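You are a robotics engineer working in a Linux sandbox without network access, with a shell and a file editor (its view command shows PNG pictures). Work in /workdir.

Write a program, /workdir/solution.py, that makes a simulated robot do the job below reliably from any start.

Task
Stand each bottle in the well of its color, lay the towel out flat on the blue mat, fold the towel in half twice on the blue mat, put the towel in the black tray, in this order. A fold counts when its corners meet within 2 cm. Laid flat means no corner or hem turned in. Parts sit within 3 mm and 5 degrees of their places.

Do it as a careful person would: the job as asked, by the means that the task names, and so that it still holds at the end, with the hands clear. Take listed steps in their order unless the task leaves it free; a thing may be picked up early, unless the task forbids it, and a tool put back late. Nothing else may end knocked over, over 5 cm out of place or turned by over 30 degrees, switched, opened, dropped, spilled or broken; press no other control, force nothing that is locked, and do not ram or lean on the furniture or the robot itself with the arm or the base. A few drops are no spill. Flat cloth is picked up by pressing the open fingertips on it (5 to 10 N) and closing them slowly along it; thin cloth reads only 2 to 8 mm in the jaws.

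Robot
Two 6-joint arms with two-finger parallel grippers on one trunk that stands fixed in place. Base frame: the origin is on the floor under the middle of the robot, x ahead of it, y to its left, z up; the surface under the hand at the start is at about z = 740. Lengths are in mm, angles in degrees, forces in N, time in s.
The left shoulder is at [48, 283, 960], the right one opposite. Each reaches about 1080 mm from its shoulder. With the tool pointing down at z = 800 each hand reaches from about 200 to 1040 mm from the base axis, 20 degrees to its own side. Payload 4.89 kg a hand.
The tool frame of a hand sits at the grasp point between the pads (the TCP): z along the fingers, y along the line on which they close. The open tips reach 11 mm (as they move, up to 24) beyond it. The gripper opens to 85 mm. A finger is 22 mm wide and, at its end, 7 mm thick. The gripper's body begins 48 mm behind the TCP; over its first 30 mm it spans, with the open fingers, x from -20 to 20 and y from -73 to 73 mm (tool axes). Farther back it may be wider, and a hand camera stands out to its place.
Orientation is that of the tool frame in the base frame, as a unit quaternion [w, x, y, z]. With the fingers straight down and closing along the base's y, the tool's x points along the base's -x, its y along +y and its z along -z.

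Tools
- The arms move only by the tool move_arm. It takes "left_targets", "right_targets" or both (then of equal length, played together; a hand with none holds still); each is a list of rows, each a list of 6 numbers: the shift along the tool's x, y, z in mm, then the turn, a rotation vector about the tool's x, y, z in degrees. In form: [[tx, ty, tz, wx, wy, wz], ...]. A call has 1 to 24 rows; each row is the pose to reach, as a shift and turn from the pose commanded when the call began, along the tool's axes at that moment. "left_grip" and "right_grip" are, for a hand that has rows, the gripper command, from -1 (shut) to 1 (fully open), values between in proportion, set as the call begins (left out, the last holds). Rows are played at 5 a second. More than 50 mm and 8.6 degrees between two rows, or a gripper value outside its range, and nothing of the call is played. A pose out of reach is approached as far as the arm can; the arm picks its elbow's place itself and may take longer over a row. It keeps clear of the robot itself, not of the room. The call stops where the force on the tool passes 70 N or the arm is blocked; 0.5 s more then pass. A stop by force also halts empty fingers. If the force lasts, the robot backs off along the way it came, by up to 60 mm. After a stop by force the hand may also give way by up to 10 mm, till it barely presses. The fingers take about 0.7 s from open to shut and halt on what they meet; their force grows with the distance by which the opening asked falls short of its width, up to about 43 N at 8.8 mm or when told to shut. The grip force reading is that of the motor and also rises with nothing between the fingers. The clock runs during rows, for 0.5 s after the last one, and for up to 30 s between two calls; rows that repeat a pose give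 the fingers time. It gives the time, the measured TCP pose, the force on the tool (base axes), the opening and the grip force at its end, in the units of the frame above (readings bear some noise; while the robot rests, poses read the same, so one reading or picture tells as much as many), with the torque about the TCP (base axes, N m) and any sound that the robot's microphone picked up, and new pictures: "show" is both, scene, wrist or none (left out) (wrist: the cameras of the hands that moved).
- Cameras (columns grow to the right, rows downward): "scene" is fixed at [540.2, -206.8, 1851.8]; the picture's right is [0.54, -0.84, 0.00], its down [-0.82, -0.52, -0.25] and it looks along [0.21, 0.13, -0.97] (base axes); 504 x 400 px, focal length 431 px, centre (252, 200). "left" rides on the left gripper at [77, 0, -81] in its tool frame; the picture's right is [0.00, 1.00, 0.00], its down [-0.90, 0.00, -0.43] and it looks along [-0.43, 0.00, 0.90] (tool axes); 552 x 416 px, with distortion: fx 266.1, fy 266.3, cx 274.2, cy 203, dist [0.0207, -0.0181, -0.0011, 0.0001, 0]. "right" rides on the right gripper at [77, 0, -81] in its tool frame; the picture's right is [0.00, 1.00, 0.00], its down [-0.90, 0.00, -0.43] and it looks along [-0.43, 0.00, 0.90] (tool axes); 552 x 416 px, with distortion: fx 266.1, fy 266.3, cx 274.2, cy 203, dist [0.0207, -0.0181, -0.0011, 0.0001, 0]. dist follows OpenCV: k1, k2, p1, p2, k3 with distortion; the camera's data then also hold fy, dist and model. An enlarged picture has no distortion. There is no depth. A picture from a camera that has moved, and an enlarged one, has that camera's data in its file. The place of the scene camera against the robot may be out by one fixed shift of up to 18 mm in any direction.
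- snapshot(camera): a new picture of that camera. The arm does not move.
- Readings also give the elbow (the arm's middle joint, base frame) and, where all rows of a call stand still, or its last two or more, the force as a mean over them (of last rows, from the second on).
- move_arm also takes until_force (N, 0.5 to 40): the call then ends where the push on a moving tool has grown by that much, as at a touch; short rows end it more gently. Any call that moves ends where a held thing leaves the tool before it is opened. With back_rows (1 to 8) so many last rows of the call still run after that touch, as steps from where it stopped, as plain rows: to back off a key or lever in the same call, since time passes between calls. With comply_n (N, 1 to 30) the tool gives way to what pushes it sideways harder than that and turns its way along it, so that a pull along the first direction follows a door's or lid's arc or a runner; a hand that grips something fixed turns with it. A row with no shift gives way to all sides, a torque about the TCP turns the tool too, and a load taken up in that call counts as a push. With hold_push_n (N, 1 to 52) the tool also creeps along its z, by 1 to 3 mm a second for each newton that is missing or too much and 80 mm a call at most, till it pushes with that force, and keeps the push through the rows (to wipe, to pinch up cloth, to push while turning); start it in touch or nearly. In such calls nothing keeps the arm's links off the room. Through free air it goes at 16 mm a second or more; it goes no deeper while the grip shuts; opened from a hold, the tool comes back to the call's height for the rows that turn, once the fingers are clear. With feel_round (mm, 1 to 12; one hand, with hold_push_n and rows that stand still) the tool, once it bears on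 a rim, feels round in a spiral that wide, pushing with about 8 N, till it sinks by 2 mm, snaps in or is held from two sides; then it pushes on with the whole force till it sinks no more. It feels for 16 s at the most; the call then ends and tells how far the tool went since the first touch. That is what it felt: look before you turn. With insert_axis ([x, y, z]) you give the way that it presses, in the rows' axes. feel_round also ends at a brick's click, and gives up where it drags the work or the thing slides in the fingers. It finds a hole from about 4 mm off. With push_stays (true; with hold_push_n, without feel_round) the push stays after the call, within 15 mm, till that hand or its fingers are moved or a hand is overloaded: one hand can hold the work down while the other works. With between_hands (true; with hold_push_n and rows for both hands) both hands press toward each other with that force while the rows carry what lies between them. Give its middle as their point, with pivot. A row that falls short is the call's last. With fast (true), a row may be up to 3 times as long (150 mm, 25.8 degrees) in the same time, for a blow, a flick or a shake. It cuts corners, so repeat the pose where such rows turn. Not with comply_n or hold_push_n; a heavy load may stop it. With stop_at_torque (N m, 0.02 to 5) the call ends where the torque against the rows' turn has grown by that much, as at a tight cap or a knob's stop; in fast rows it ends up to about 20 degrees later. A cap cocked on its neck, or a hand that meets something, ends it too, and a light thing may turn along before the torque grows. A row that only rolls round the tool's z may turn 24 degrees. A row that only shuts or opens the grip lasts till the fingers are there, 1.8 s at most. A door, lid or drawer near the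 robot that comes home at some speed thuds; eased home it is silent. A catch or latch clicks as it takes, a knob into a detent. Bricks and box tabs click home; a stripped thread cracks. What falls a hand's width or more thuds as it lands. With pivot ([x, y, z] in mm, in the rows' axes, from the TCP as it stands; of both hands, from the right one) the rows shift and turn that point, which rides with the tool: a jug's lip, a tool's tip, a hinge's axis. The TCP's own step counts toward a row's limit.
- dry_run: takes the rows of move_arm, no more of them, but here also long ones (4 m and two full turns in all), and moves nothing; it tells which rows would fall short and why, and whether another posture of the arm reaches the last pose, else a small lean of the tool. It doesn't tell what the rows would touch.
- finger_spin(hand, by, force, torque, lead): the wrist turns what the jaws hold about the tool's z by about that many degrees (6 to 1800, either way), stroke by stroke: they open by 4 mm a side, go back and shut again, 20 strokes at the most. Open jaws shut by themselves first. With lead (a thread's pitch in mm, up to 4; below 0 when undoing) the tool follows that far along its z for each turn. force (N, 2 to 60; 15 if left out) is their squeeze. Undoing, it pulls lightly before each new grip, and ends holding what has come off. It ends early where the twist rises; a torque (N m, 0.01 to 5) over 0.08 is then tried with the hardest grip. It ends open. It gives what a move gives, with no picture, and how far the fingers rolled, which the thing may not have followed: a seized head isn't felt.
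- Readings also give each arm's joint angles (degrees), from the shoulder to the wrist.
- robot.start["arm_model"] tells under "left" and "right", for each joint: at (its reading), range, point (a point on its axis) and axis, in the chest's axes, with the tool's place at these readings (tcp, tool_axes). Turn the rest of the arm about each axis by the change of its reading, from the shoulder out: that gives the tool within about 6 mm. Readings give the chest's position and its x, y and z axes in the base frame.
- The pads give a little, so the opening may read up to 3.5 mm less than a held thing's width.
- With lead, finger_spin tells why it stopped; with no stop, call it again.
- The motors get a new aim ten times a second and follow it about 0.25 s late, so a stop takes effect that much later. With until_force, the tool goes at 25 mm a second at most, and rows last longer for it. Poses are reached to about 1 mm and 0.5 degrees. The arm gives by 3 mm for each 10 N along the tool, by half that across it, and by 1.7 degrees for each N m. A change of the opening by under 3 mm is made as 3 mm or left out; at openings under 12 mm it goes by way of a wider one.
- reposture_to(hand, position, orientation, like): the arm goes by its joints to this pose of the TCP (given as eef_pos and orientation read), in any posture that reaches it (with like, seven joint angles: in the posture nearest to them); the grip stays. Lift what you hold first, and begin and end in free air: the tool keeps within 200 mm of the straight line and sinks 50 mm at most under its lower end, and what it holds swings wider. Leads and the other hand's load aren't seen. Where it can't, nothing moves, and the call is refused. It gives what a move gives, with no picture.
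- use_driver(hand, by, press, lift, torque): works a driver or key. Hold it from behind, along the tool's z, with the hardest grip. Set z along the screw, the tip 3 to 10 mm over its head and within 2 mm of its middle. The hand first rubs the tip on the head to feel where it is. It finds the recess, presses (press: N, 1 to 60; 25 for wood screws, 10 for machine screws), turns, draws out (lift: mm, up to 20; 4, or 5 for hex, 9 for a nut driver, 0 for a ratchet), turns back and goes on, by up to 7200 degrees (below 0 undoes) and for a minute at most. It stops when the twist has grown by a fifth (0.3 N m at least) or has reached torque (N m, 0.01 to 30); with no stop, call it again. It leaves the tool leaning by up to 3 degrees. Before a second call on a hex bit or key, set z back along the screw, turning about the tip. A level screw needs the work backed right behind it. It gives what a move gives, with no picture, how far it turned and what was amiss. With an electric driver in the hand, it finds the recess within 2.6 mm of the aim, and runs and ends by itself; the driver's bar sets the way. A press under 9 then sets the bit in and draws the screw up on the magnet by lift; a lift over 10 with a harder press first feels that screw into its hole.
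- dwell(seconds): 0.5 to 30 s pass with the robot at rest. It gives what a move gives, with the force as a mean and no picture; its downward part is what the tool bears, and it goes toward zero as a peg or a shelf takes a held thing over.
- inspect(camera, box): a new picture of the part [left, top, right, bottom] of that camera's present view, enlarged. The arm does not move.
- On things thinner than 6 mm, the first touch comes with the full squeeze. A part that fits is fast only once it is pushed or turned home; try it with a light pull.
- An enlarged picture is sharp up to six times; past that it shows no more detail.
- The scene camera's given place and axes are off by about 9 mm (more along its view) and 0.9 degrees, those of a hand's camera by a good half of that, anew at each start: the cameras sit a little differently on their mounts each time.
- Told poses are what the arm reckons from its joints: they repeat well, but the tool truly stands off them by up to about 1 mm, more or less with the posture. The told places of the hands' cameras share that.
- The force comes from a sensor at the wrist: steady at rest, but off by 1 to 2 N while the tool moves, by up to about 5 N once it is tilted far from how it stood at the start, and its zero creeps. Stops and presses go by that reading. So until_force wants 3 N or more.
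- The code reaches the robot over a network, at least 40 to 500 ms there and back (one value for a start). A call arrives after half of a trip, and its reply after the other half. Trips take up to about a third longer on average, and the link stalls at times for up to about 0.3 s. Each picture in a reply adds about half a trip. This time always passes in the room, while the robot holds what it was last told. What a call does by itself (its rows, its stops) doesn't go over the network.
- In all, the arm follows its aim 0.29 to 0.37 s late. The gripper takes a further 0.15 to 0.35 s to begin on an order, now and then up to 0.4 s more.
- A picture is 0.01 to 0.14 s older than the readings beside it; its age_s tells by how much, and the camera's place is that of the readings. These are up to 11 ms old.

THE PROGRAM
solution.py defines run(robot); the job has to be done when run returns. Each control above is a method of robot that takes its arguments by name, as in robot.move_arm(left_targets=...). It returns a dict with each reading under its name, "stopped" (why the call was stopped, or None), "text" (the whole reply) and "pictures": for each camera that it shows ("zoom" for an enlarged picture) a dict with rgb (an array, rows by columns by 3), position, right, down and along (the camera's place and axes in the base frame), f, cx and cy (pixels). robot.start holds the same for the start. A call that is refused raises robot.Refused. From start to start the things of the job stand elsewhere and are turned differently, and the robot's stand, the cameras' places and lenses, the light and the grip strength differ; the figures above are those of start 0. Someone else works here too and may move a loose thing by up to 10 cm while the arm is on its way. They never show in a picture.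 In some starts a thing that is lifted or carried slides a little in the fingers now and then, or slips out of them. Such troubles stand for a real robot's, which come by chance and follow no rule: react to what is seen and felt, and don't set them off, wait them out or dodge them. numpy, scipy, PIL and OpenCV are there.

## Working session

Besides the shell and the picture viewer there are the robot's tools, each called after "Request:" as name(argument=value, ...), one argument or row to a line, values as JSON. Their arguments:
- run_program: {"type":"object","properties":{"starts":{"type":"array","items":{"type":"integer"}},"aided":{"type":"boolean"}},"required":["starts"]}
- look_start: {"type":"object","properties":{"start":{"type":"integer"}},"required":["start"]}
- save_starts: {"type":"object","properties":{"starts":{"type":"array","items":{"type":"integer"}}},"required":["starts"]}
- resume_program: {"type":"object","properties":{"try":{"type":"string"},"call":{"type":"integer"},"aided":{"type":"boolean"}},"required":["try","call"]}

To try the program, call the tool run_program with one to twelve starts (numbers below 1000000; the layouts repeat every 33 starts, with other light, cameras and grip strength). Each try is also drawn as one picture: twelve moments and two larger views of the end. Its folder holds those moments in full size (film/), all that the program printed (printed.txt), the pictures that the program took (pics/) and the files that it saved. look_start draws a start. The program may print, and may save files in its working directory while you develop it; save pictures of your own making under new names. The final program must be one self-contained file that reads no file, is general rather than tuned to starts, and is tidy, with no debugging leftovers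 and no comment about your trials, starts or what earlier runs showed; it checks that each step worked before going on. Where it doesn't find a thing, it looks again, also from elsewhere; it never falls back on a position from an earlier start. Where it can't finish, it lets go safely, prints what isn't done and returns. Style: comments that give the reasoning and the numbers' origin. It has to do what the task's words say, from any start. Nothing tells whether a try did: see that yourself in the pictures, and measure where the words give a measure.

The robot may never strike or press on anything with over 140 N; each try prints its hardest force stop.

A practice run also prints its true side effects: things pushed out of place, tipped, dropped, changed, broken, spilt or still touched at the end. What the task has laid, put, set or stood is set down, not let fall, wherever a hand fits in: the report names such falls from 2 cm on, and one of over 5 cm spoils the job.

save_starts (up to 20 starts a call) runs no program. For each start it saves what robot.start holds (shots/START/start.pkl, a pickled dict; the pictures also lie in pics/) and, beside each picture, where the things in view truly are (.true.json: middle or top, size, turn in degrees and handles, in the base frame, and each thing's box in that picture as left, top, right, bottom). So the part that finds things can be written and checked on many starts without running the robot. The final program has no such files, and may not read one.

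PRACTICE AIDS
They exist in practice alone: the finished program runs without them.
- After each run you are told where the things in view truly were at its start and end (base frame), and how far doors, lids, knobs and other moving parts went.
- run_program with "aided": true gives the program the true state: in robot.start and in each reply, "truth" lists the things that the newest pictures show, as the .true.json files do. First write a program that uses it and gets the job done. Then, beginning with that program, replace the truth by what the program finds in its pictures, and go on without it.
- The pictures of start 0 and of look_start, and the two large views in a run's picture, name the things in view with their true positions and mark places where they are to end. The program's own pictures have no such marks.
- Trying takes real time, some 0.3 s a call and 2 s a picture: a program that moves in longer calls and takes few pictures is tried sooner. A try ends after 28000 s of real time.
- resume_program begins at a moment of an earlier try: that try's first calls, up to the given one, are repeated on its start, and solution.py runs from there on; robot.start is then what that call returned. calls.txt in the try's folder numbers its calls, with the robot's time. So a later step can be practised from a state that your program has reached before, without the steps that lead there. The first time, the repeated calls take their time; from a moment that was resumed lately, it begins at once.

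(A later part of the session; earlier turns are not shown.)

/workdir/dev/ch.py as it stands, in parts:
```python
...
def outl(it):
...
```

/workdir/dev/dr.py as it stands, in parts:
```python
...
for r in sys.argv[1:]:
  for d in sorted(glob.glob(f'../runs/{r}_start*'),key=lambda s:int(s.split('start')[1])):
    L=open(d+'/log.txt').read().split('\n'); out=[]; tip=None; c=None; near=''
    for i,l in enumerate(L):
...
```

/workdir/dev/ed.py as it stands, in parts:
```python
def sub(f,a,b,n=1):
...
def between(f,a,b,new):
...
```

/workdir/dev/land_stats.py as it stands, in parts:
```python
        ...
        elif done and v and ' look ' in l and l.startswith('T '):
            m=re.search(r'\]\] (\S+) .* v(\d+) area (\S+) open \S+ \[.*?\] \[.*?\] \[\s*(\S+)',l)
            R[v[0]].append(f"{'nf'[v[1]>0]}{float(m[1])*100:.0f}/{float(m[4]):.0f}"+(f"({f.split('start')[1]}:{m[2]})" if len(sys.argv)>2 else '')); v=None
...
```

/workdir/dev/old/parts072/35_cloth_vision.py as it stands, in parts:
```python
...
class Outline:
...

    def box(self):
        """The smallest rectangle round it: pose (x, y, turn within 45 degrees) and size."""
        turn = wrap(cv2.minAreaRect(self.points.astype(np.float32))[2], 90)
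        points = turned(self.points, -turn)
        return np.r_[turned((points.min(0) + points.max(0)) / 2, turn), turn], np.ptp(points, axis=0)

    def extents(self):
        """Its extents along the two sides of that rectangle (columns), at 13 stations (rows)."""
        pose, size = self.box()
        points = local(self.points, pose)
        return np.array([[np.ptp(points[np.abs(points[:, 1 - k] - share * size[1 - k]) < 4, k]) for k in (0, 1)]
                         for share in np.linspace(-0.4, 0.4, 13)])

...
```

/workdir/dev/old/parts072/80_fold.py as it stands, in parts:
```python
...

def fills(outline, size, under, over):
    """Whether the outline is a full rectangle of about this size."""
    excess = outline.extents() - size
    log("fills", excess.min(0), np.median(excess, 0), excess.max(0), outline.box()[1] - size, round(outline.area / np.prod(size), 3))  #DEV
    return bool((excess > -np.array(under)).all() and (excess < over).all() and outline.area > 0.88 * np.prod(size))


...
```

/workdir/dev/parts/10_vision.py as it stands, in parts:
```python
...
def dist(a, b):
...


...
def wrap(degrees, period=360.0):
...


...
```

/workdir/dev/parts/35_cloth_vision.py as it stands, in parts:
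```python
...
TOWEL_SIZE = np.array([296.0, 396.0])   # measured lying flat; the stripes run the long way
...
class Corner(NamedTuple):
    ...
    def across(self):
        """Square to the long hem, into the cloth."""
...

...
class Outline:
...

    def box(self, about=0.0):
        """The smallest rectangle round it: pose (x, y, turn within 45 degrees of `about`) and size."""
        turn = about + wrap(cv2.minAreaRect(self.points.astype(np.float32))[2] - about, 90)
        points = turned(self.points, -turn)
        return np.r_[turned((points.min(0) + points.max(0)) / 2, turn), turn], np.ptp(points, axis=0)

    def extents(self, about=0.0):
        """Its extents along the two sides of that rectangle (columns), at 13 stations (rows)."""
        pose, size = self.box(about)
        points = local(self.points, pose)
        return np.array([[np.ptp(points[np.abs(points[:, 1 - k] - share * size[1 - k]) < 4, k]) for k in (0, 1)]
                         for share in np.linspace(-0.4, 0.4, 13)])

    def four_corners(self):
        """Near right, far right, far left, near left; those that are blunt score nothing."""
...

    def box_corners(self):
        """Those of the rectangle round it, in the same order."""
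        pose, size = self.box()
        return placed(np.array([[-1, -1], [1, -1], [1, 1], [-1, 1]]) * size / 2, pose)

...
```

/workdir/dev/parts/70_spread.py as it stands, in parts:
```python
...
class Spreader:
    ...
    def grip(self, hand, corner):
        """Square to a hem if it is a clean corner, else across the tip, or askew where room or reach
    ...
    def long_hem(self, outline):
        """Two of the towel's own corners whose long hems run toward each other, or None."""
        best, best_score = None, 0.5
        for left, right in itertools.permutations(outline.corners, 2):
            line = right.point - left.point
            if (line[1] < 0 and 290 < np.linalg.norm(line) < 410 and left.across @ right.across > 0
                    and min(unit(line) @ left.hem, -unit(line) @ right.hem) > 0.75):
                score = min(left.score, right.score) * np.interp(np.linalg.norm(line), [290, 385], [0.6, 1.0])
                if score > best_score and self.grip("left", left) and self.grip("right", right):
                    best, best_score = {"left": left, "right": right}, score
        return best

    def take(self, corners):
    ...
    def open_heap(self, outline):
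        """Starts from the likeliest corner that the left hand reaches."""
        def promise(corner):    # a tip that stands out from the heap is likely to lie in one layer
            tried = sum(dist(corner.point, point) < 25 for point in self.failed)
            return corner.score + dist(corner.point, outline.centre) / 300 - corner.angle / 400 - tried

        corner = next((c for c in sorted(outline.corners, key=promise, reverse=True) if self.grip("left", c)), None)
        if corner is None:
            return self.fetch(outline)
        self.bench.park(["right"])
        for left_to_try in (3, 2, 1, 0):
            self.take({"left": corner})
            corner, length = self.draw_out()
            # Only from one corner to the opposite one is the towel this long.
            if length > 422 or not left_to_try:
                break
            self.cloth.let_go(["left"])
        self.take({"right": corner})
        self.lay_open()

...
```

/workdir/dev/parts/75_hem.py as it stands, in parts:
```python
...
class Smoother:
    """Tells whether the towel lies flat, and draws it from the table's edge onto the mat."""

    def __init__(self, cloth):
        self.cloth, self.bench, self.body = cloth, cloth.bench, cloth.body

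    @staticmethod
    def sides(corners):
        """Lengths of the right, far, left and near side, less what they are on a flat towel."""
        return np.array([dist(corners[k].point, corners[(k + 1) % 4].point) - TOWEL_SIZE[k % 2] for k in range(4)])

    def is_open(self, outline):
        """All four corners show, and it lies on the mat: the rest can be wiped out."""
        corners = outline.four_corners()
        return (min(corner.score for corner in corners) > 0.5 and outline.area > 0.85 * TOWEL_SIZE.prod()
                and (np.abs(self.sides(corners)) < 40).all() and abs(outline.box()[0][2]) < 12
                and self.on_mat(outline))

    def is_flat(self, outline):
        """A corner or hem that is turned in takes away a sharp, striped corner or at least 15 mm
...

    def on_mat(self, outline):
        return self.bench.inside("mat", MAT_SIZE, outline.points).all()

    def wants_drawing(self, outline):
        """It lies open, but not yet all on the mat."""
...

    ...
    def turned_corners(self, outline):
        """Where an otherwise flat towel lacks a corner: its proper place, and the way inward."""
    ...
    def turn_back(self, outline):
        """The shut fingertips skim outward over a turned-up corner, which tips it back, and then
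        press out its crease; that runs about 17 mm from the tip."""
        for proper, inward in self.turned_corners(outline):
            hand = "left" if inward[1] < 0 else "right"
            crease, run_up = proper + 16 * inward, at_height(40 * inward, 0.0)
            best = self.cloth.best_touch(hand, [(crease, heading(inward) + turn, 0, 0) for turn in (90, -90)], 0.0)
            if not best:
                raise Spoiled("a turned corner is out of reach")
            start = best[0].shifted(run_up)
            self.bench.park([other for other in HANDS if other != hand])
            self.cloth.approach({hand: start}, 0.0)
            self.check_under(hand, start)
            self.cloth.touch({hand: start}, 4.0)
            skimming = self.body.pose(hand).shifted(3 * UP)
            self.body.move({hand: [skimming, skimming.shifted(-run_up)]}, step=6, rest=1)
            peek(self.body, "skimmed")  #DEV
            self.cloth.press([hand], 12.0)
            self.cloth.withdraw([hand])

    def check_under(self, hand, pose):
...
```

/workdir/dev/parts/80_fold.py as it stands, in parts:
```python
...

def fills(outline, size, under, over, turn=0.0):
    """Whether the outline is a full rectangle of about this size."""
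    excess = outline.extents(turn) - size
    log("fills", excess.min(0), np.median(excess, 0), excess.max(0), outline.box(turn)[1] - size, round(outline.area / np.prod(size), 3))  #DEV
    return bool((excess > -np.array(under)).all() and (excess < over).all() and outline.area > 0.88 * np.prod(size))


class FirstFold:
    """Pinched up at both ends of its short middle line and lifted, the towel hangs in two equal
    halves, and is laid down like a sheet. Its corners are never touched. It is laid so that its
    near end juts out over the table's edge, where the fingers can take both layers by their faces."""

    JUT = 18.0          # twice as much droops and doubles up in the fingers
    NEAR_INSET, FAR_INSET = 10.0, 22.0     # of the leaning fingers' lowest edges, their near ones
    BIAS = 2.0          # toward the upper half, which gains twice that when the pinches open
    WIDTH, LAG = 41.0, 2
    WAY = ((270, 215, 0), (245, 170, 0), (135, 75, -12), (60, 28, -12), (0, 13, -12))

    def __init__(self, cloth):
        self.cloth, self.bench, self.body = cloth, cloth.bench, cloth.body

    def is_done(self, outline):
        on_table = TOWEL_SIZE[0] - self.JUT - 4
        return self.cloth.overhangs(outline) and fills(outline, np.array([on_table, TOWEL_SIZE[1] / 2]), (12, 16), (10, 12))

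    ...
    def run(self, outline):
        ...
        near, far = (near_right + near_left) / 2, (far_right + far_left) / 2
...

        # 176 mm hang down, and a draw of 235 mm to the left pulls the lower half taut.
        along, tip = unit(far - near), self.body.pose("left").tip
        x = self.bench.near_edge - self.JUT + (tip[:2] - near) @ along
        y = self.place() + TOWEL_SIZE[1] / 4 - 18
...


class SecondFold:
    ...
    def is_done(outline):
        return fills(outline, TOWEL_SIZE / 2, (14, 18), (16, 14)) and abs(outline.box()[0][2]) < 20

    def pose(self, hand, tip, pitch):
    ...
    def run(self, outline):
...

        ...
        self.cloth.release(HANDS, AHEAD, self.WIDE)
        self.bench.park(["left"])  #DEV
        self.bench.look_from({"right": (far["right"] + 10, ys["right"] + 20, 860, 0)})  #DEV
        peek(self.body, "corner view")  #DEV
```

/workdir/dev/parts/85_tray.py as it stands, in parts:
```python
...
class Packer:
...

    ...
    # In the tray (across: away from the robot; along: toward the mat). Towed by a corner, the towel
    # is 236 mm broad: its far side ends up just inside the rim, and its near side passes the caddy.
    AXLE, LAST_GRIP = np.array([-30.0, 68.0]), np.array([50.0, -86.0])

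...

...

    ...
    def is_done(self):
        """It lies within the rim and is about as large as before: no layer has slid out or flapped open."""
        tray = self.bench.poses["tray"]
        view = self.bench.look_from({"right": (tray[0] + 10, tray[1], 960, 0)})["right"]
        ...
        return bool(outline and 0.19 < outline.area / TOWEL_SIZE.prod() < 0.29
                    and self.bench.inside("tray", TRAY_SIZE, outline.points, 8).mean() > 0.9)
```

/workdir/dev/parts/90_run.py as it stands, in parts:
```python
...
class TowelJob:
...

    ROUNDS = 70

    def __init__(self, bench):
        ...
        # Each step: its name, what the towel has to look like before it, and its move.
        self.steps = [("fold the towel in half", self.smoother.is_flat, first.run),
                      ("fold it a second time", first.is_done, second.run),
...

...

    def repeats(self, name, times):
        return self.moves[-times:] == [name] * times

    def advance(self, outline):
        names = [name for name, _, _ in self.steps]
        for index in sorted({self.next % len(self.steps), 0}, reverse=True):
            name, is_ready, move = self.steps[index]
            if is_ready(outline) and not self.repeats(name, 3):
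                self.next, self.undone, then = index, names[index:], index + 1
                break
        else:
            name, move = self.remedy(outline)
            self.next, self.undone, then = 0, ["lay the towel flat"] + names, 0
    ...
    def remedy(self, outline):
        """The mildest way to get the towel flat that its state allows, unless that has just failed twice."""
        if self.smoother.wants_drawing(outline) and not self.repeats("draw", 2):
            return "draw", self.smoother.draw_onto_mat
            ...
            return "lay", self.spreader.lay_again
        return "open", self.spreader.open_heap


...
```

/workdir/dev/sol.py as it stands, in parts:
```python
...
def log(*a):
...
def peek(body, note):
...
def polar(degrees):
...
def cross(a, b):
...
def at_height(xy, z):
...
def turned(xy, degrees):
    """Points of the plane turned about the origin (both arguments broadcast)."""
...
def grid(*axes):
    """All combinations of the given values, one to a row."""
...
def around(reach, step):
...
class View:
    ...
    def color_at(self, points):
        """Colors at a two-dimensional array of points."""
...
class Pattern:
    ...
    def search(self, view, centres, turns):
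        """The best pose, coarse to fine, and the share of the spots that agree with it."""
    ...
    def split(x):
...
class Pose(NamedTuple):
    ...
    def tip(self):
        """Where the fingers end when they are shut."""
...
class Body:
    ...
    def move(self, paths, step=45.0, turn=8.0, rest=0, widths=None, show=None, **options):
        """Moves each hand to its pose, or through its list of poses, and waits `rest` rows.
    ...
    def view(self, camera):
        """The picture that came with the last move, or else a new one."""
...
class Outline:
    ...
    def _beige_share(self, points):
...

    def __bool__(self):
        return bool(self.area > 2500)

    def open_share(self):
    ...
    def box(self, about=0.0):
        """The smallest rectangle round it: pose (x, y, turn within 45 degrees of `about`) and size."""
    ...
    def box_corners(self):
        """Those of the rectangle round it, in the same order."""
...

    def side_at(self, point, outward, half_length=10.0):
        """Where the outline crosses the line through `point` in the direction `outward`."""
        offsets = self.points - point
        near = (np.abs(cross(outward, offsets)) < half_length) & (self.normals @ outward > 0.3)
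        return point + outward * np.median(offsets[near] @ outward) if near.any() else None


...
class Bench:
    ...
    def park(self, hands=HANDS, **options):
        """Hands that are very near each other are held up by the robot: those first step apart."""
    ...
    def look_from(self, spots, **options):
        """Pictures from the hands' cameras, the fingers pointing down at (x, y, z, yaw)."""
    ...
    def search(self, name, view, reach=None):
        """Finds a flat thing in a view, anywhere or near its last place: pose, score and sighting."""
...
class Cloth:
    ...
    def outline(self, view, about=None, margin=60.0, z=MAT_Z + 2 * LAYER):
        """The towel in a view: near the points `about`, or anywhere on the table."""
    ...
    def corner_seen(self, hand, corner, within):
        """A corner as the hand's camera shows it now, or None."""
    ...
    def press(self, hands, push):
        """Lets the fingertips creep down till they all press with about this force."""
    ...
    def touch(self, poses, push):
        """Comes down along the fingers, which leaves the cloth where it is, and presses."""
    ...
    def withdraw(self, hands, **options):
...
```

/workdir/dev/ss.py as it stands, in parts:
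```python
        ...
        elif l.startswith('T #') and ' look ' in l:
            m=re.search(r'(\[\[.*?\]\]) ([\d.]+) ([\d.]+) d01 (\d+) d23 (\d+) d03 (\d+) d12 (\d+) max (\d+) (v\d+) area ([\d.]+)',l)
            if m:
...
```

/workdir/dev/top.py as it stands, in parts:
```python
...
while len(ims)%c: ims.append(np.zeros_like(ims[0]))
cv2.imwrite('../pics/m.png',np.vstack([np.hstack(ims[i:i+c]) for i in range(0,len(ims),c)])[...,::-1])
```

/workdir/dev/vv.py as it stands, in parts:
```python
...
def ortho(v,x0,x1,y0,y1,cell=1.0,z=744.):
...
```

View /workdir/pics/m.png

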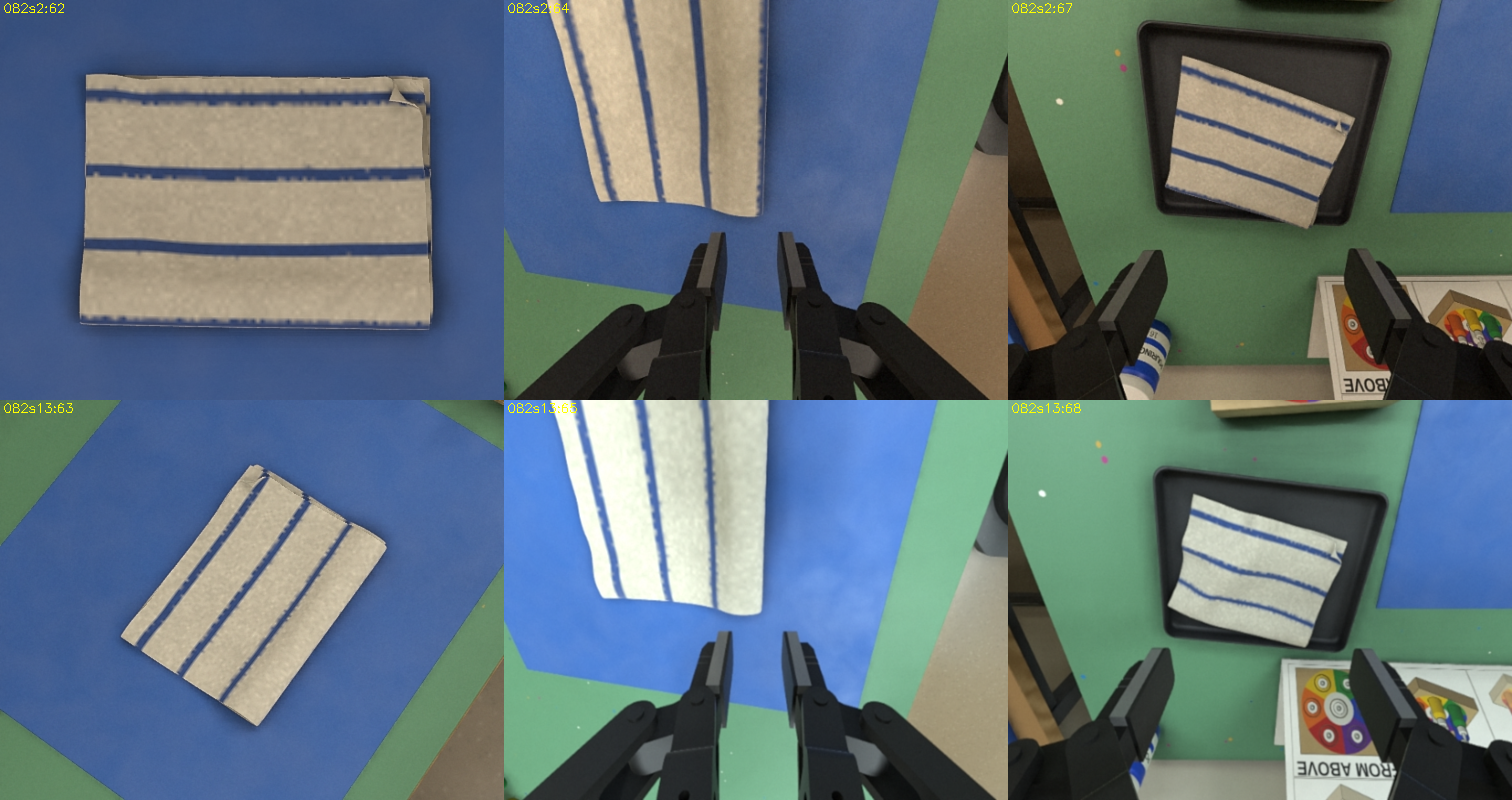

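```bash
cd /workdir/dev; cat > sw.py <<'E'
import sys,re
from ch import *
def gap(o,corner,hem,across):
    def beige(shift,turn,steps,side=0):
        pts=corner+across*(shift+side)+steps[:,None]*turned(hem,turn)
        u,v=np.rint(pts-o.low).astype(int).T
        return o.beige[v,u]
    st=np.arange(10,90.)
    shift,turn=min(grid(np.arange(8,32),around(8,1)),key=lambda l:sum(beige(*l,st,s).mean() for s in (-2,0,2)))
    prof=np.all([beige(shift,turn,np.arange(3,45.),s) for s in (-1,0,1)],0)
    return shift,turn,''.join('#' if b else '.' for b in prof)
for r in sys.argv[1:]:
  for d in sorted(glob.glob(f'../runs/{r}_start*')):
    L=open(d+'/log.txt').read().split('\n')
    for i,l in enumerate(L):
        if l.startswith('== step fold it a second'):
            x=next((x for x in L[i:] if x.startswith('T #') and ' look ' in x),None)
            if not x or not 0.2<float(re.search(r'area (\S+)',x).group(1))<0.3: continue
            it=d.split('/')[-1].replace('_start','s')+':'+re.search(r' v(\d+) ',x).group(1)
            try: c,o=outl(it)
            except Exception as e: continue
            p,_=o.box(); m=re.search(r'max (\d+)',x)
            print(it.ljust(10),m and m.group(1),*gap(o,o.box_corners()[1],polar(p[2]+90),-polar(p[2])))
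E
python3 sw.py 072 082 089
```

```text
082s1:81   12 19.0 2.0 ..#.......................................
082s11:87  13 12.0 2.0 .#####....................................
082s13:63  33 19.0 2.0 .###......................................
082s2:62   33 12.0 2.0 ###............########...................
082s4:66   11 12.0 2.0 ##........................................
089s10:62  9 14.0 0.0 ##........................................
089s12:97  16 17.0 1.0 ##.####...................................
089s17:74  7 20.0 0.0 ##........................................
089s19:62  13 14.0 1.0 .###......................................
089s3:97   10 20.0 0.0 ####......................................
089s33:92  25 20.0 0.0 ####......................................
089s40:90  8 19.0 1.0 ##........................................
089s41:76  14 13.0 1.0 ..###.....................................
089s49:88  8 21.0 1.0 ..........................................
089s5:62   7 14.0 0.0 .##.......................................
089s9:74   7 12.0 1.0 ..........................................
```

```bash
cd /workdir/dev; cat > sw2.py <<'E'
from ch import *
ims=[]
for it in '082s2:62 082s13:63 089s12:97 089s41:76 089s3:97 082s11:87 089s33:92 082s1:81'.split():
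    c,o=outl(it); k=o.box_corners()[1]
    im=np.clip(ortho(o.view,k[0]-45,k[0]+5,k[1]-5,k[1]+55,0.16,o.z),0,255).astype(np.uint8).copy()[:310,:370]
    cv2.putText(im,it,(3,12),0,0.42,(255,255,255),1); ims.append(im)
cv2.imwrite('../pics/m.png',np.vstack([np.hstack(ims[:4]),np.hstack(ims[4:])])[...,::-1])
E
python3 sw2.py
```

```text
(no output)
```

View /workdir/pics/m.png

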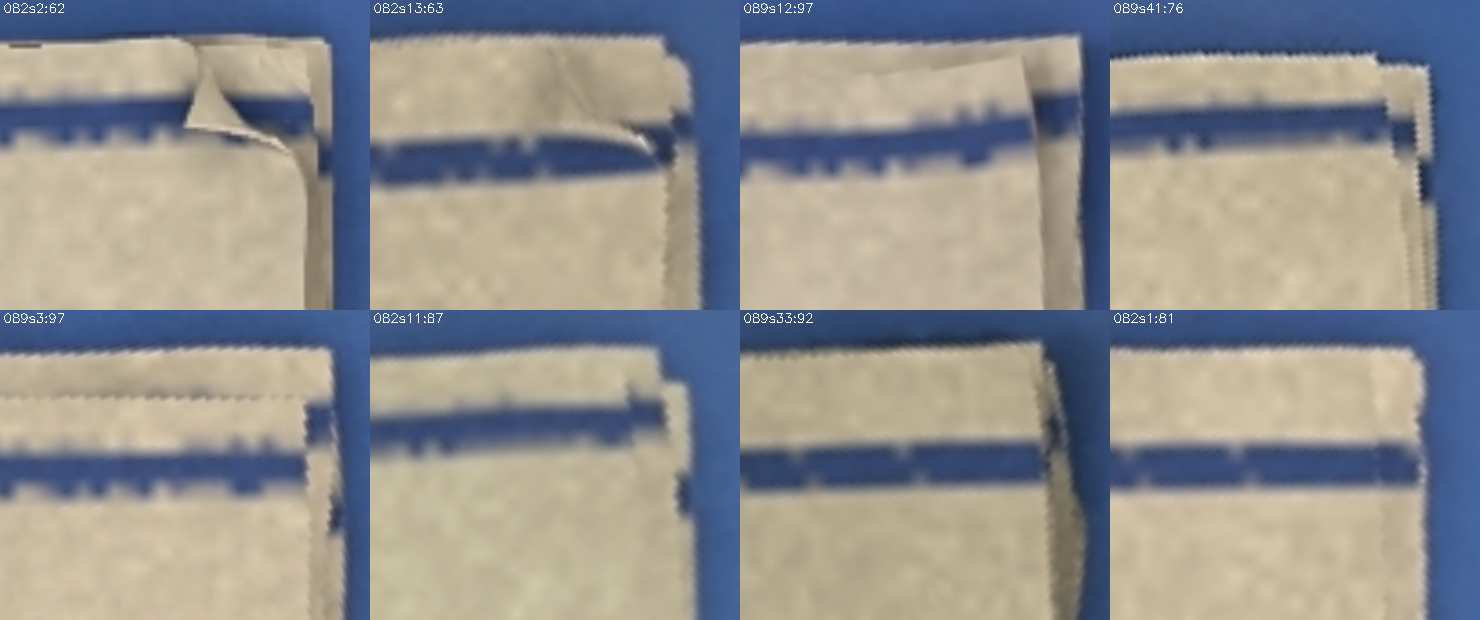

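```bash
cd /workdir/dev; python3 - <<'E'
s=open('sw.py').read()
s=s.replace("    return shift,turn,''.join('#' if b else '.' for b in prof)","""    steps=np.arange(12,60.)[:,None]
    lum=np.array([o.view.color_at(at_height(corner+across*(shift-s)+steps*turned(hem,turn),o.z)).sum(-1) for s in (6,7,8,9,10)])
    rel=lum/np.median(lum[:,20:],axis=1)[:,None]
    pm=rel.mean(0)
    return shift,turn,''.join('#' if b else '.' for b in prof),'min %.2f ptp %.2f rows %.2f'%(pm[:22].min(),np.ptp(pm[:22]),np.median(np.ptp(rel[:,:22],axis=1)))""")
open('sw.py','w').write(s)
E
python3 sw.py 082 083 084 085 086 087 088 089; ls -d ../runs/0[5-7]*_start* | wc -l
```

```text
082s1:81   12 19.0 2.0 ..#....................................... min 0.98 ptp 0.07 rows 0.08
082s11:87  13 12.0 2.0 .#####.................................... min 0.98 ptp 0.08 rows 0.09
082s13:63  33 19.0 2.0 .###...................................... min 0.84 ptp 0.14 rows 0.15
082s2:62   33 12.0 2.0 ###............########................... min 0.80 ptp 0.24 rows 0.25
082s4:66   11 12.0 2.0 ##........................................ min 0.98 ptp 0.08 rows 0.09
089s10:62  9 14.0 0.0 ##........................................ min 0.97 ptp 0.06 rows 0.09
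089s12:97  16 17.0 1.0 ##.####................................... min 0.95 ptp 0.07 rows 0.07
089s17:74  7 20.0 0.0 ##........................................ min 1.01 ptp 0.05 rows 0.06
089s19:62  13 14.0 1.0 .###...................................... min 0.97 ptp 0.09 rows 0.12
089s3:97   10 20.0 0.0 ####...................................... min 0.99 ptp 0.06 rows 0.08
089s33:92  25 20.0 0.0 ####...................................... min 1.01 ptp 0.04 rows 0.06
089s40:90  8 19.0 1.0 ##........................................ min 0.97 ptp 0.04 rows 0.05
089s41:76  14 13.0 1.0 ..###..................................... min 0.77 ptp 0.29 rows 0.18
089s49:88  8 21.0 1.0 .......................................... min 1.00 ptp 0.04 rows 0.06
089s5:62   7 14.0 0.0 .##....................................... min 0.96 ptp 0.08 rows 0.09
089s9:74   7 12.0 1.0 .......................................... min 0.98 ptp 0.08 rows 0.10
30
```

```bash
cd /workdir/dev; cp -r parts old/parts089; cat ed.py; python3 - <<'E'
from ed import *
sub('35_cloth_vision','''    def __bool__(self):
        return bool(self.area > 2500)
''','''    def shade_at(self, corner, hem, across):
        """Least brightness of the plain strip outside the stripe near a corner, as a share of that
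        farther along. A flap that lies on top shades it by a sixth; the weave alone by a twentieth."""
        def line(shift, turn, steps):
            return corner + across * shift + steps[:, None] * turned(hem, turn)

        shift, turn = min(grid(np.arange(8, 32), around(8, 1)), key=lambda stripe: sum(
            self._beige_share(line(stripe[0] + side, stripe[1], np.arange(10, 90))) for side in (-2, 0, 2)))
        strip = sum(self.view.color_at(at_height(line(shift - side, turn, np.arange(12, 60)), self.z)).sum(-1)
                    for side in (6, 7, 8))
        return strip[:22].min() / np.median(strip[20:])

    def __bool__(self):
        return bool(self.area > 2500)
''')
sub('35_cloth_vision','''    def side_at(self, point, outward, half_length=10.0):
        """Where the outline crosses the line through `point` in the direction `outward`."""
        offsets = self.points - point
        near = (np.abs(cross(outward, offsets)) < half_length) & (self.normals @ outward > 0.3)
''','''    def side_at(self, point, outward, half_length=10.0):
        """Where the outline crosses the ray from `point` in the direction `outward`."""
        offsets = self.points - point
        near = (np.abs(cross(outward, offsets)) < half_length) & (self.normals @ outward > 0.3) & (offsets @ outward > 0)
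''')
E
grep -n "side_at" parts/*.py | cut -c1-170
cat > sw3.py <<'E'
from ch import *
for it in '082s2:62 082s13:63 082s1:81 082s11:87 082s4:66 089s10:62 089s12:97 089s17:74 089s19:62 089s3:97 089s33:92 089s40:90 089s41:76 089s49:88 089s5:62 089s9:74'.split():
    c,o=outl(it); t=o.box()[0][2]; print(it,round(o.shade_at(o.box_corners()[1],polar(t+90),-polar(t)),2),end='; ')
E
python3 sw3.py
```

```text
def sub(f,a,b,n=1):
    f='/workdir/dev/parts/'+f if '/' not in f else f
    s=open(f).read(); assert s.count(a)==n,(f,a,s.count(a)); open(f,'w').write(s.replace(a,b))
def between(f,a,b,new):
    f='/workdir/dev/parts/'+f if '/' not in f else f
    s=open(f).read(); assert s.count(a)==1,(f,a,s.count(a)); i=s.index(a); j=s.index(b,i) if b else len(s)
    open(f,'w').write(s[:i]+new+s[j:])
parts/35_cloth_vision.py:157:    def side_at(self, point, outward, half_length=10.0):
parts/80_fold.py:49:        sides = outline and [outline.side_at(inner, way * left_of(outward), 15) for way in (-1, 1)]
parts/80_fold.py:50:        hem = outline and [outline.side_at(inner + way * 70 * left_of(outward), outward, 25) for way in (-1, 1)]
parts/80_fold.py:130:        ys = {hand: outline.side_at(np.array([edge + 25, middle]), SIDE[hand] * LEFTWARD)[1] - SIDE[hand] * self.INSET for hand in HANDS}
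parts/80_fold.py:131:        far = {hand: outline.side_at(np.array([edge + 150, (2 * ys[hand] + middle) / 3]), AHEAD, 20)[0] for hand in HANDS}
parts/80_fold.py:132:        skew = np.mean([outline.side_at(np.array([far[hand] - 20, middle]), SIDE[hand] * LEFTWARD)[1] - ys[hand] for hand in HANDS])
parts/85_tray.py:31:        first_fold = outline.side_at(pose[:2] - 40 * inward, left_of(inward), 20)
parts/85_tray.py:32:        edge = outline.side_at(first_fold - self.INSET * left_of(inward), -inward, 12)Traceback (most recent call last):
  File "<stdin>", line 2, in <module>
  File "/workdir/dev/ed.py", line 3, in sub
    s=open(f).read(); assert s.count(a)==n,(f,a,s.count(a)); open(f,'w').write(s.replace(a,b))
      ~~~~^^^
FileNotFoundError: [Errno 2] No such file or directory: '/workdir/dev/parts/35_cloth_vision'
Traceback (most recent call last):
  File "/workdir/dev/sw3.py", line 3, in <module>
    c,o=outl(it); t=o.box()[0][2]; print(it,round(o.shade_at(o.box_corners()[1],polar(t+90),-polar(t)),2),end='; ')
                                                  ^^^^^^^^^^
AttributeError: 'Outline' object has no attribute 'shade_at'. Did you mean: 'side_at'?
```

```bash
cd /workdir/dev; python3 - <<'E'
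from ed import *
F='35_cloth_vision.py'
sub(F,'''    def __bool__(self):
        return bool(self.area > 2500)
''','''    def shade_at(self, corner, hem, across):
        """Least brightness of the plain strip outside the stripe near a corner, as a share of that
        farther along. A flap that lies on top shades it by a sixth; the weave alone by a twentieth."""
        def line(shift, turn, steps):
            return corner + across * shift + steps[:, None] * turned(hem, turn)

        shift, turn = min(grid(np.arange(8, 32), around(8, 1)), key=lambda stripe: sum(
            self._beige_share(line(stripe[0] + side, stripe[1], np.arange(10, 90))) for side in (-2, 0, 2)))
        strip = sum(self.view.color_at(at_height(line(shift - side, turn, np.arange(12, 60)), self.z)).sum(-1)
                    for side in (6, 7, 8))
        return strip[:22].min() / np.median(strip[20:])

    def __bool__(self):
        return bool(self.area > 2500)
''')
sub(F,'''        """Where the outline crosses the line through `point` in the direction `outward`."""
        offsets = self.points - point
        near = (np.abs(cross(outward, offsets)) < half_length) & (self.normals @ outward > 0.3)
''','''        """Where the outline crosses the ray from `point` in the direction `outward`."""
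        offsets = self.points - point
        near = (np.abs(cross(outward, offsets)) < half_length) & (self.normals @ outward > 0.3) & (offsets @ outward > 0)
''')
E
python3 sw3.py
```

```text
082s2:62 0.8; 082s13:63 0.84; 082s1:81 0.98; 082s11:87 0.94; 082s4:66 0.98; 089s10:62 0.97; 089s12:97 0.89; 089s17:74 1.01; 089s19:62 0.97; 089s3:97 0.97; 089s33:92 1.01; 089s40:90 0.97; 089s41:76 0.97; 089s49:88 0.99; 089s5:62 0.95; 089s9:74 0.98; 
```

```bash
cd /workdir/dev; cat > sw4.py <<'E'
from ch import *
def sh(self, corner, hem, across):
    def line(shift, turn, steps): return corner + across * shift + steps[:, None] * turned(hem, turn)
    shift, turn = min(grid(np.arange(8, 32), around(8, 1)), key=lambda stripe: sum(self._beige_share(line(stripe[0] + side, stripe[1], np.arange(10, 50))) for side in (-2, 0, 2)))
    R={side:self.view.color_at(at_height(line(shift - side, turn, np.arange(12, 60)), self.z)).sum(-1) for side in range(5,12)}
    out=[]
    for f,rows in ((np.mean,(6,7,8)),(np.mean,(7,8,9)),(np.median,(6,7,8,9,10)),(np.max,(6,7,8,9))):
        s=f([R[r] for r in rows],axis=0); out.append(s[:22].min()/np.median(s[20:]))
    return ' '.join('%.2f'%x for x in out)
for it in '082s2:62 082s13:63 082s1:81 082s11:87 082s4:66 089s10:62 089s12:97 089s17:74 089s19:62 089s3:97 089s33:92 089s40:90 089s41:76 089s49:88 089s5:62 089s9:74'.split():
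    c,o=outl(it); t=o.box()[0][2]; print(it,sh(o,o.box_corners()[1],polar(t+90),-polar(t)))
E
python3 sw4.py
```

```text
082s2:62 0.80 0.80 0.81 0.79
082s13:63 0.84 0.84 0.84 0.83
082s1:81 0.99 0.98 0.98 0.97
082s11:87 0.98 0.99 0.99 0.98
082s4:66 0.98 0.98 0.98 0.98
089s10:62 0.97 0.97 0.96 0.96
089s12:97 0.98 0.99 0.99 0.98
089s17:74 0.99 1.00 1.00 1.00
089s19:62 0.97 0.97 0.98 0.95
089s3:97 0.97 0.98 0.99 0.98
089s33:92 1.00 1.00 1.00 1.00
089s40:90 0.97 0.98 0.98 0.97
089s41:76 0.97 0.86 0.97 0.96
089s49:88 0.99 1.00 1.00 0.99
089s5:62 0.96 0.97 0.96 0.95
089s9:74 0.98 0.98 0.97 0.96
```

```bash
cd /workdir/dev; python3 - <<'E'
from ed import *
sub('35_cloth_vision.py','np.arange(10, 90))) for side','np.arange(10, 50))) for side')

F='80_fold.py'
sub(F,'''def fills(outline, size, under, over, turn=0.0):
    """Whether the outline is a full rectangle of about this size."""
    excess = outline.extents(turn) - size
    log("fills", excess.min(0), np.median(excess, 0), excess.max(0), outline.box(turn)[1] - size,''','''def fills(outline, size, under, over):
    """Whether the outline is a full rectangle of about this size. Layers that lie 20 mm
    apart make it 10 mm larger, or as much smaller where the fold has not been laid flat."""
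    excess = outline.extents() - size
    log("fills", excess.min(0), np.median(excess, 0), excess.max(0), outline.box()[1] - size,''')
sub(F,'''        return fills(outline, TOWEL_SIZE / 2, (14, 18), (16, 14)) and abs(outline.box()[0][2]) < 20
''','''        """The four corners now lie at the far right, and the top one must not be turned up."""
        turn = outline.box()[0][2]
        log("shade", outline.shade_at(outline.box_corners()[1], polar(turn + 90), -polar(turn)))  #DEV
        return (fills(outline, TOWEL_SIZE / 2, (14, 18), (16, 14)) and abs(turn) < 20
                and outline.shade_at(outline.box_corners()[1], polar(turn + 90), -polar(turn)) > 0.9)
''')
sub(F,'''        self.bench.park(["left"])  #DEV
        self.bench.look_from({"right": (far["right"] + 10, ys["right"] + 20, 860, 0)})  #DEV
        peek(self.body, "corner view")  #DEV
''','')
sub(F,'''    WIDTH, LAG = 41.0, 2
    WAY =''','''    # A wide pinch, or two at once, can buckle the cloth into two ridges; a narrow one raises a
    # single ridge, which the second hand then finds between its fingers.
    WIDTH, LAG = 41.0, 2
    # Stations of the pinches: way still to go to the left, height over the mat, swing of the hands.
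    # 176 mm hang down; a draw half as long again pulls the lower half taut.
    WAY =''')
sub(F,'''
        # 176 mm hang down, and a draw of 235 mm to the left pulls the lower half taut.
''','''
''')

F='35_cloth_vision.py'
sub(F,'''    def box(self, about=0.0):
        """The smallest rectangle round it: pose (x, y, turn within 45 degrees of `about`) and size."""
        turn = about + wrap(cv2.minAreaRect(self.points.astype(np.float32))[2] - about, 90)
''','''    def box(self):
        """The smallest rectangle round it: pose (x, y, turn within 45 degrees) and size."""
        turn = wrap(cv2.minAreaRect(self.points.astype(np.float32))[2], 90)
''')
sub(F,'''    def extents(self, about=0.0):''','''    def extents(self):''')
sub(F,'''        pose, size = self.box(about)
''','''        pose, size = self.box()
''')

F='70_spread.py'
sub(F,'''            # Only from one corner to the opposite one is the towel this long.
            if length > 422 or not left_to_try:''','''            # Only from one corner to the opposite one is the towel this long; an end that shows
            # as a clean corner needs less proof.
            if length > (400 if corner.score > 0.7 else 422) or not left_to_try:''')
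sub(F,'''        """Two of the towel's own corners whose long hems run toward each other, or None."""''',
'''        """Two of the towel's own corners whose long hems run toward each other, or None.
        The far hem is preferred: laid from it, the towel is turned over, and corners that
        curl under then curl up, which does no harm in folding."""''')
sub(F,'''                score = min(left.score, right.score) * np.interp(np.linalg.norm(line), [290, 385], [0.6, 1.0])
                if score > best_score and self.grip("left", left) and self.grip("right", right):
                    best, best_score = {"left": left, "right": right}, score
''','''                score = min(left.score, right.score) * np.interp(np.linalg.norm(line), [290, 385], [0.6, 1.0])
                score *= 1.3 if score > 0.7 and left.across[0] < 0 else 1.0
                if score > best_score and self.grip("left", left) and self.grip("right", right):
                    best, best_score = {"left": left, "right": right}, score
''')

F='75_hem.py'
sub(F,'''    def on_mat(self, outline):''','''    @staticmethod
    def curls_under(outline):
        """A far corner that stands on its tip draws back from its place, and would fold in between the halves."""
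        return any(dist(corner.point, proper) > 8 for corner, proper in zip(outline.four_corners()[1:3], outline.box_corners()[1:3]))

    def on_mat(self, outline):''')
sub(F,'''        press out its crease; that runs about 17 mm from the tip."""''','''        press out its crease; that runs about 17 mm from the tip. A corner that does not come
        out is turned under, and pressing would only fix it there."""''')
sub(F,'''            peek(self.body, "skimmed")  #DEV
            self.cloth.press([hand], 12.0)
            self.cloth.withdraw([hand])
''','''            self.cloth.withdraw([hand], rest=1, show="wrist")
            peek(self.body, "skimmed")  #DEV
            seen = self.cloth.corner_seen(hand, Corner(proper, inward, inward, 90.0, 0.0), 15)
            if seen and seen.score > 0.5:
                self.cloth.touch({hand: best[0]}, 12.0)
                self.cloth.withdraw([hand])
''')

F='85_tray.py'
sub(F,'''np.array([-30.0, 68.0]), np.array([50.0, -86.0])''','''np.array([-40.0, 60.0]), np.array([56.0, -84.0])''')
sub(F,'''    # is 236 mm broad: its far side ends up just inside the rim, and its near side passes the caddy.''',
'''    # is 245 mm broad: its far side ends up just inside the rim, and its near side passes the caddy.''')
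sub(F,'''        """It lies within the rim and is about as large as before: no layer has slid out or flapped open."""''',
'''        """It lies within the rim and is about as large as before: no layer has slid out or flapped open.
        What rests on the rim is higher than the rest, and so seems to be up to 12 mm farther out."""''')
sub(F,'''outline.points, 8).mean() > 0.9)''','''outline.points, 16).mean() > 0.88)''')

F='90_run.py'
sub(F,'''        self.steps = [("fold the towel in half", self.smoother.is_flat, first.run),''','''        self.steps = [("fold the towel in half", self.lies_flat, first.run),''')
sub(F,'''    def repeats(self, name, times):
        return self.moves[-times:] == [name] * times
''','''    def repeats(self, name, times):
        return self.moves[-times:] == [name] * times

    def lately(self):
        """The mild remedies that have been tried since the last other move."""
        return list(itertools.takewhile(lambda name: name in ("draw", "turn back", "lay"), reversed(self.moves)))

    def lies_flat(self, outline):
        """A corner that merely curls is worth laying the towel again, but not more than twice."""
        return self.smoother.is_flat(outline) and not (
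            self.smoother.curls_under(outline) and self.lately().count("lay") < 2 and self.spreader.long_hem(outline))
''')
between(F,'''        if self.smoother.wants_drawing(outline) and not self.repeats("draw", 2):''','''        return "open", self''','''        turned_in = self.smoother.turned_corners(outline)
        if self.smoother.wants_drawing(outline) and not self.repeats("draw", 2) and not (turned_in and self.repeats("turn back", 1)):
            return "draw", self.smoother.draw_onto_mat
        if turned_in and not self.repeats("turn back", 2):
            return "turn back", self.smoother.turn_back
        if self.lately().count("lay") < 2 and not self.spreader.twisted and self.spreader.long_hem(outline):
            return "lay", self.spreader.lay_again
''')
E
grep -n "def wrap" -A4 parts/10_vision.py; ./tl.sh 089_start3 300 | sed -n '/step draw #245/,/step fold the/p' | grep -v "^  \[" | head; python3 raw.py x 3 1 089s3:75 089s3:79 089s3:80 089s3:82
```

```text
27:def wrap(degrees, period=360.0):
28-    return (degrees + period / 2) % period - period / 2
29-
30-
31-def left_of(v):
== step draw #245
wipe [([145.4,-21.4]),([187.7,-15.1])]
T #256 look [[944,175,747],[649,185,743],[645,-211,744],[925,-210,743]] 0.98 755.0 d01 295 d23 280 d03 385 d12 396 max 488 v79 area 0.981 open 1.00 [790.2 -17.1  -2.2] [300.7 399.2] [285.5 383. ] [298.6 396.4] [(928,-212,1.0),(948,175,1.0),(650,185,1.0),(645,-209,1.0)]
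== step turn back #256
T #261 skimmed [[944,175,747],[649,185,743],[642,-213,743],[925,-210,743]] 0.99 755.0 d01 295 d23 283 d03 385 d12 398 max 492
T #266 look [[944,175,747],[649,185,743],[642,-213,744],[925,-210,743]] 0.99 755.0 d01 295 d23 283 d03 385 d12 398 max 492 v82 area 0.985 open 1.00 [790.2 -18.2  -2.2] [300.6 401.4] [287.6 383.1] [298.5 399.3] [(642,-212,1.0),(928,-212,1.0),(948,175,1.0),(650,185,1.0)]
== step fold the towel in half #266
```

View /workdir/pics/m.png

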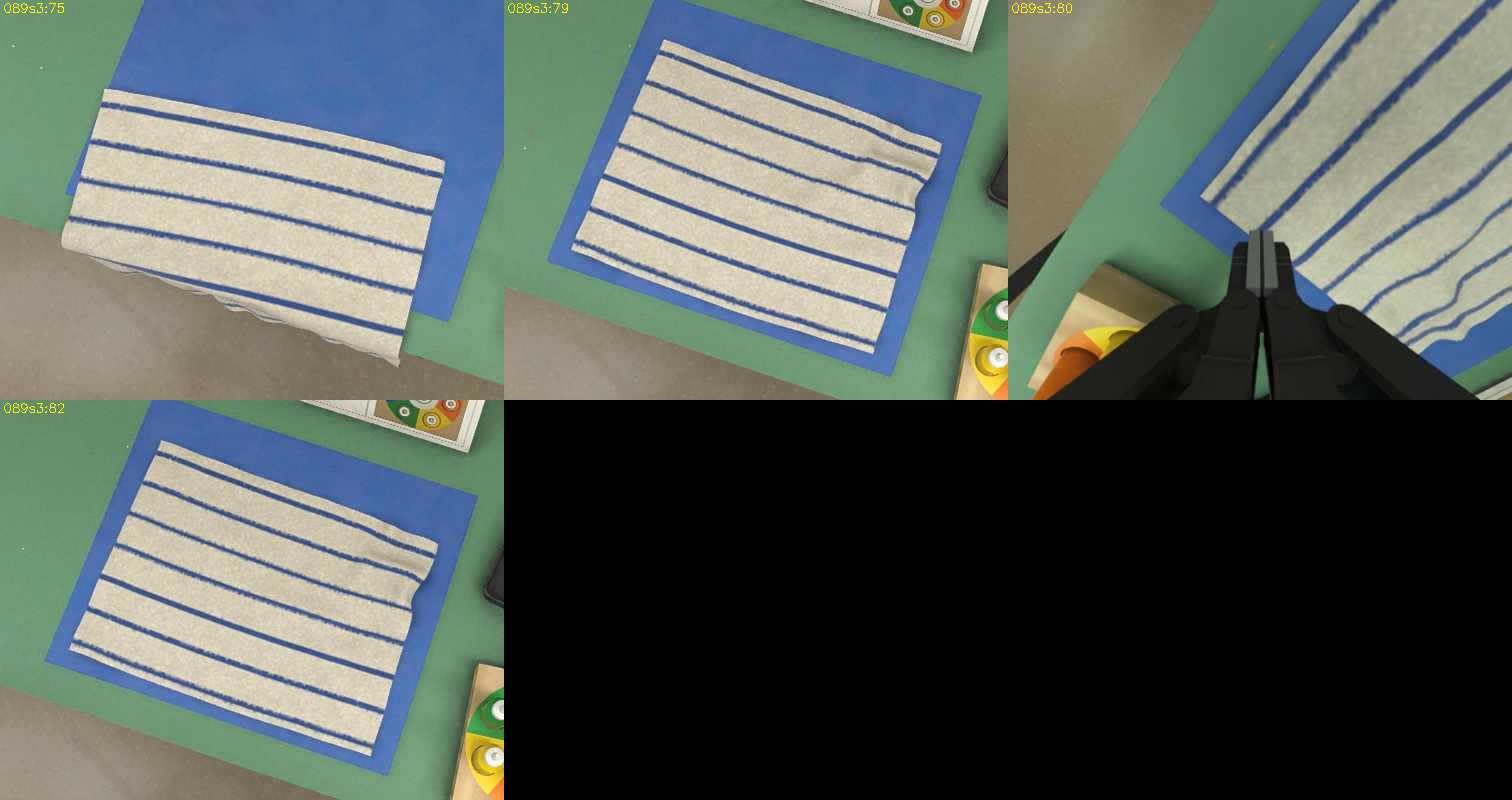

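```bash
cd /workdir/dev; cat r_all.py mk.sh build.py; grep -n "def snap" -A6 xp.py parts/*.py; python3 names.py; timeout 200 python3 t_fake.py 2>&1 | tail -5
```

```text
_run = run
def run(robot):
    MAX_STEPS[0] = 14
    LIMIT[0] = 2900
    try: _run(robot)
    except DevStop: print("dev stop")
    except GiveUp as e: print("gave up", e)
#!/bin/bash
cd /workdir/dev; cat xp.py $1 > /tmp/runner.py; python3 build.py dev /tmp/runner.py
import glob,sys,re
def source(dev):
    s=''
    for f in sorted(glob.glob('/workdir/dev/parts/*.py')):
        t=open(f).read()
        if '_dev' in f and not dev: continue
        s+=t.rstrip('\n')+'\n\n\n'
    if not dev: s=''.join(l for l in s.splitlines(True) if '#DEV' not in l)
    s=re.sub(r'\n{4,}','\n\n\n',s)
    return s.rstrip('\n')+'\n'
if __name__=='__main__':
    mode=sys.argv[1]
    s=source(mode!='final')
    if len(sys.argv)>2: s+='\n\n'+open(sys.argv[2]).read()
    compile(s,'solution.py','exec')
    open('/workdir/solution.py','w').write(s); open('/workdir/dev/sol.py','w').write(source(True))
xp.py:24:def snap(body, hand, note=""):
xp.py-25-    v = body._view(hand, body.robot.snapshot(camera=hand)["pictures"][hand]); tlog(note, f"v{v.number}"); return v
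undefined set()
attrs {'mean'}
unused ['__bool__', '__getattr__', 'resume', 'true_corners', 'P', 'claim']
   turn back calls 34 clear (30, 7, 'right')  [] 0
   f1 calls 49 clear (93, 36, 'right')  [] 0
   lay calls 61 clear (39, 52, 'right')  [] 0
   draw calls 67 clear (30, 66, 'right')  [] 0
   f2 calls 76 clear (96, 68, 'right') BAD [('reach', 75, 'left', array([913.,  88., 783.]), array([ -8., 818., 107.,  81.])), ('reach', 75, 'left', array([915.,  88., 783.]), array([ -8., 819., 107.,  81.]))] 17
```

```bash
cd /workdir/dev; sed -i 's/ROUNDS = 70/ROUNDS = 50/' parts/90_run.py; sed -i 's/= 14/= 30/; s/2900/3400/' r_all.py; ./mk.sh r_all.py
```

```text
(no output)
```

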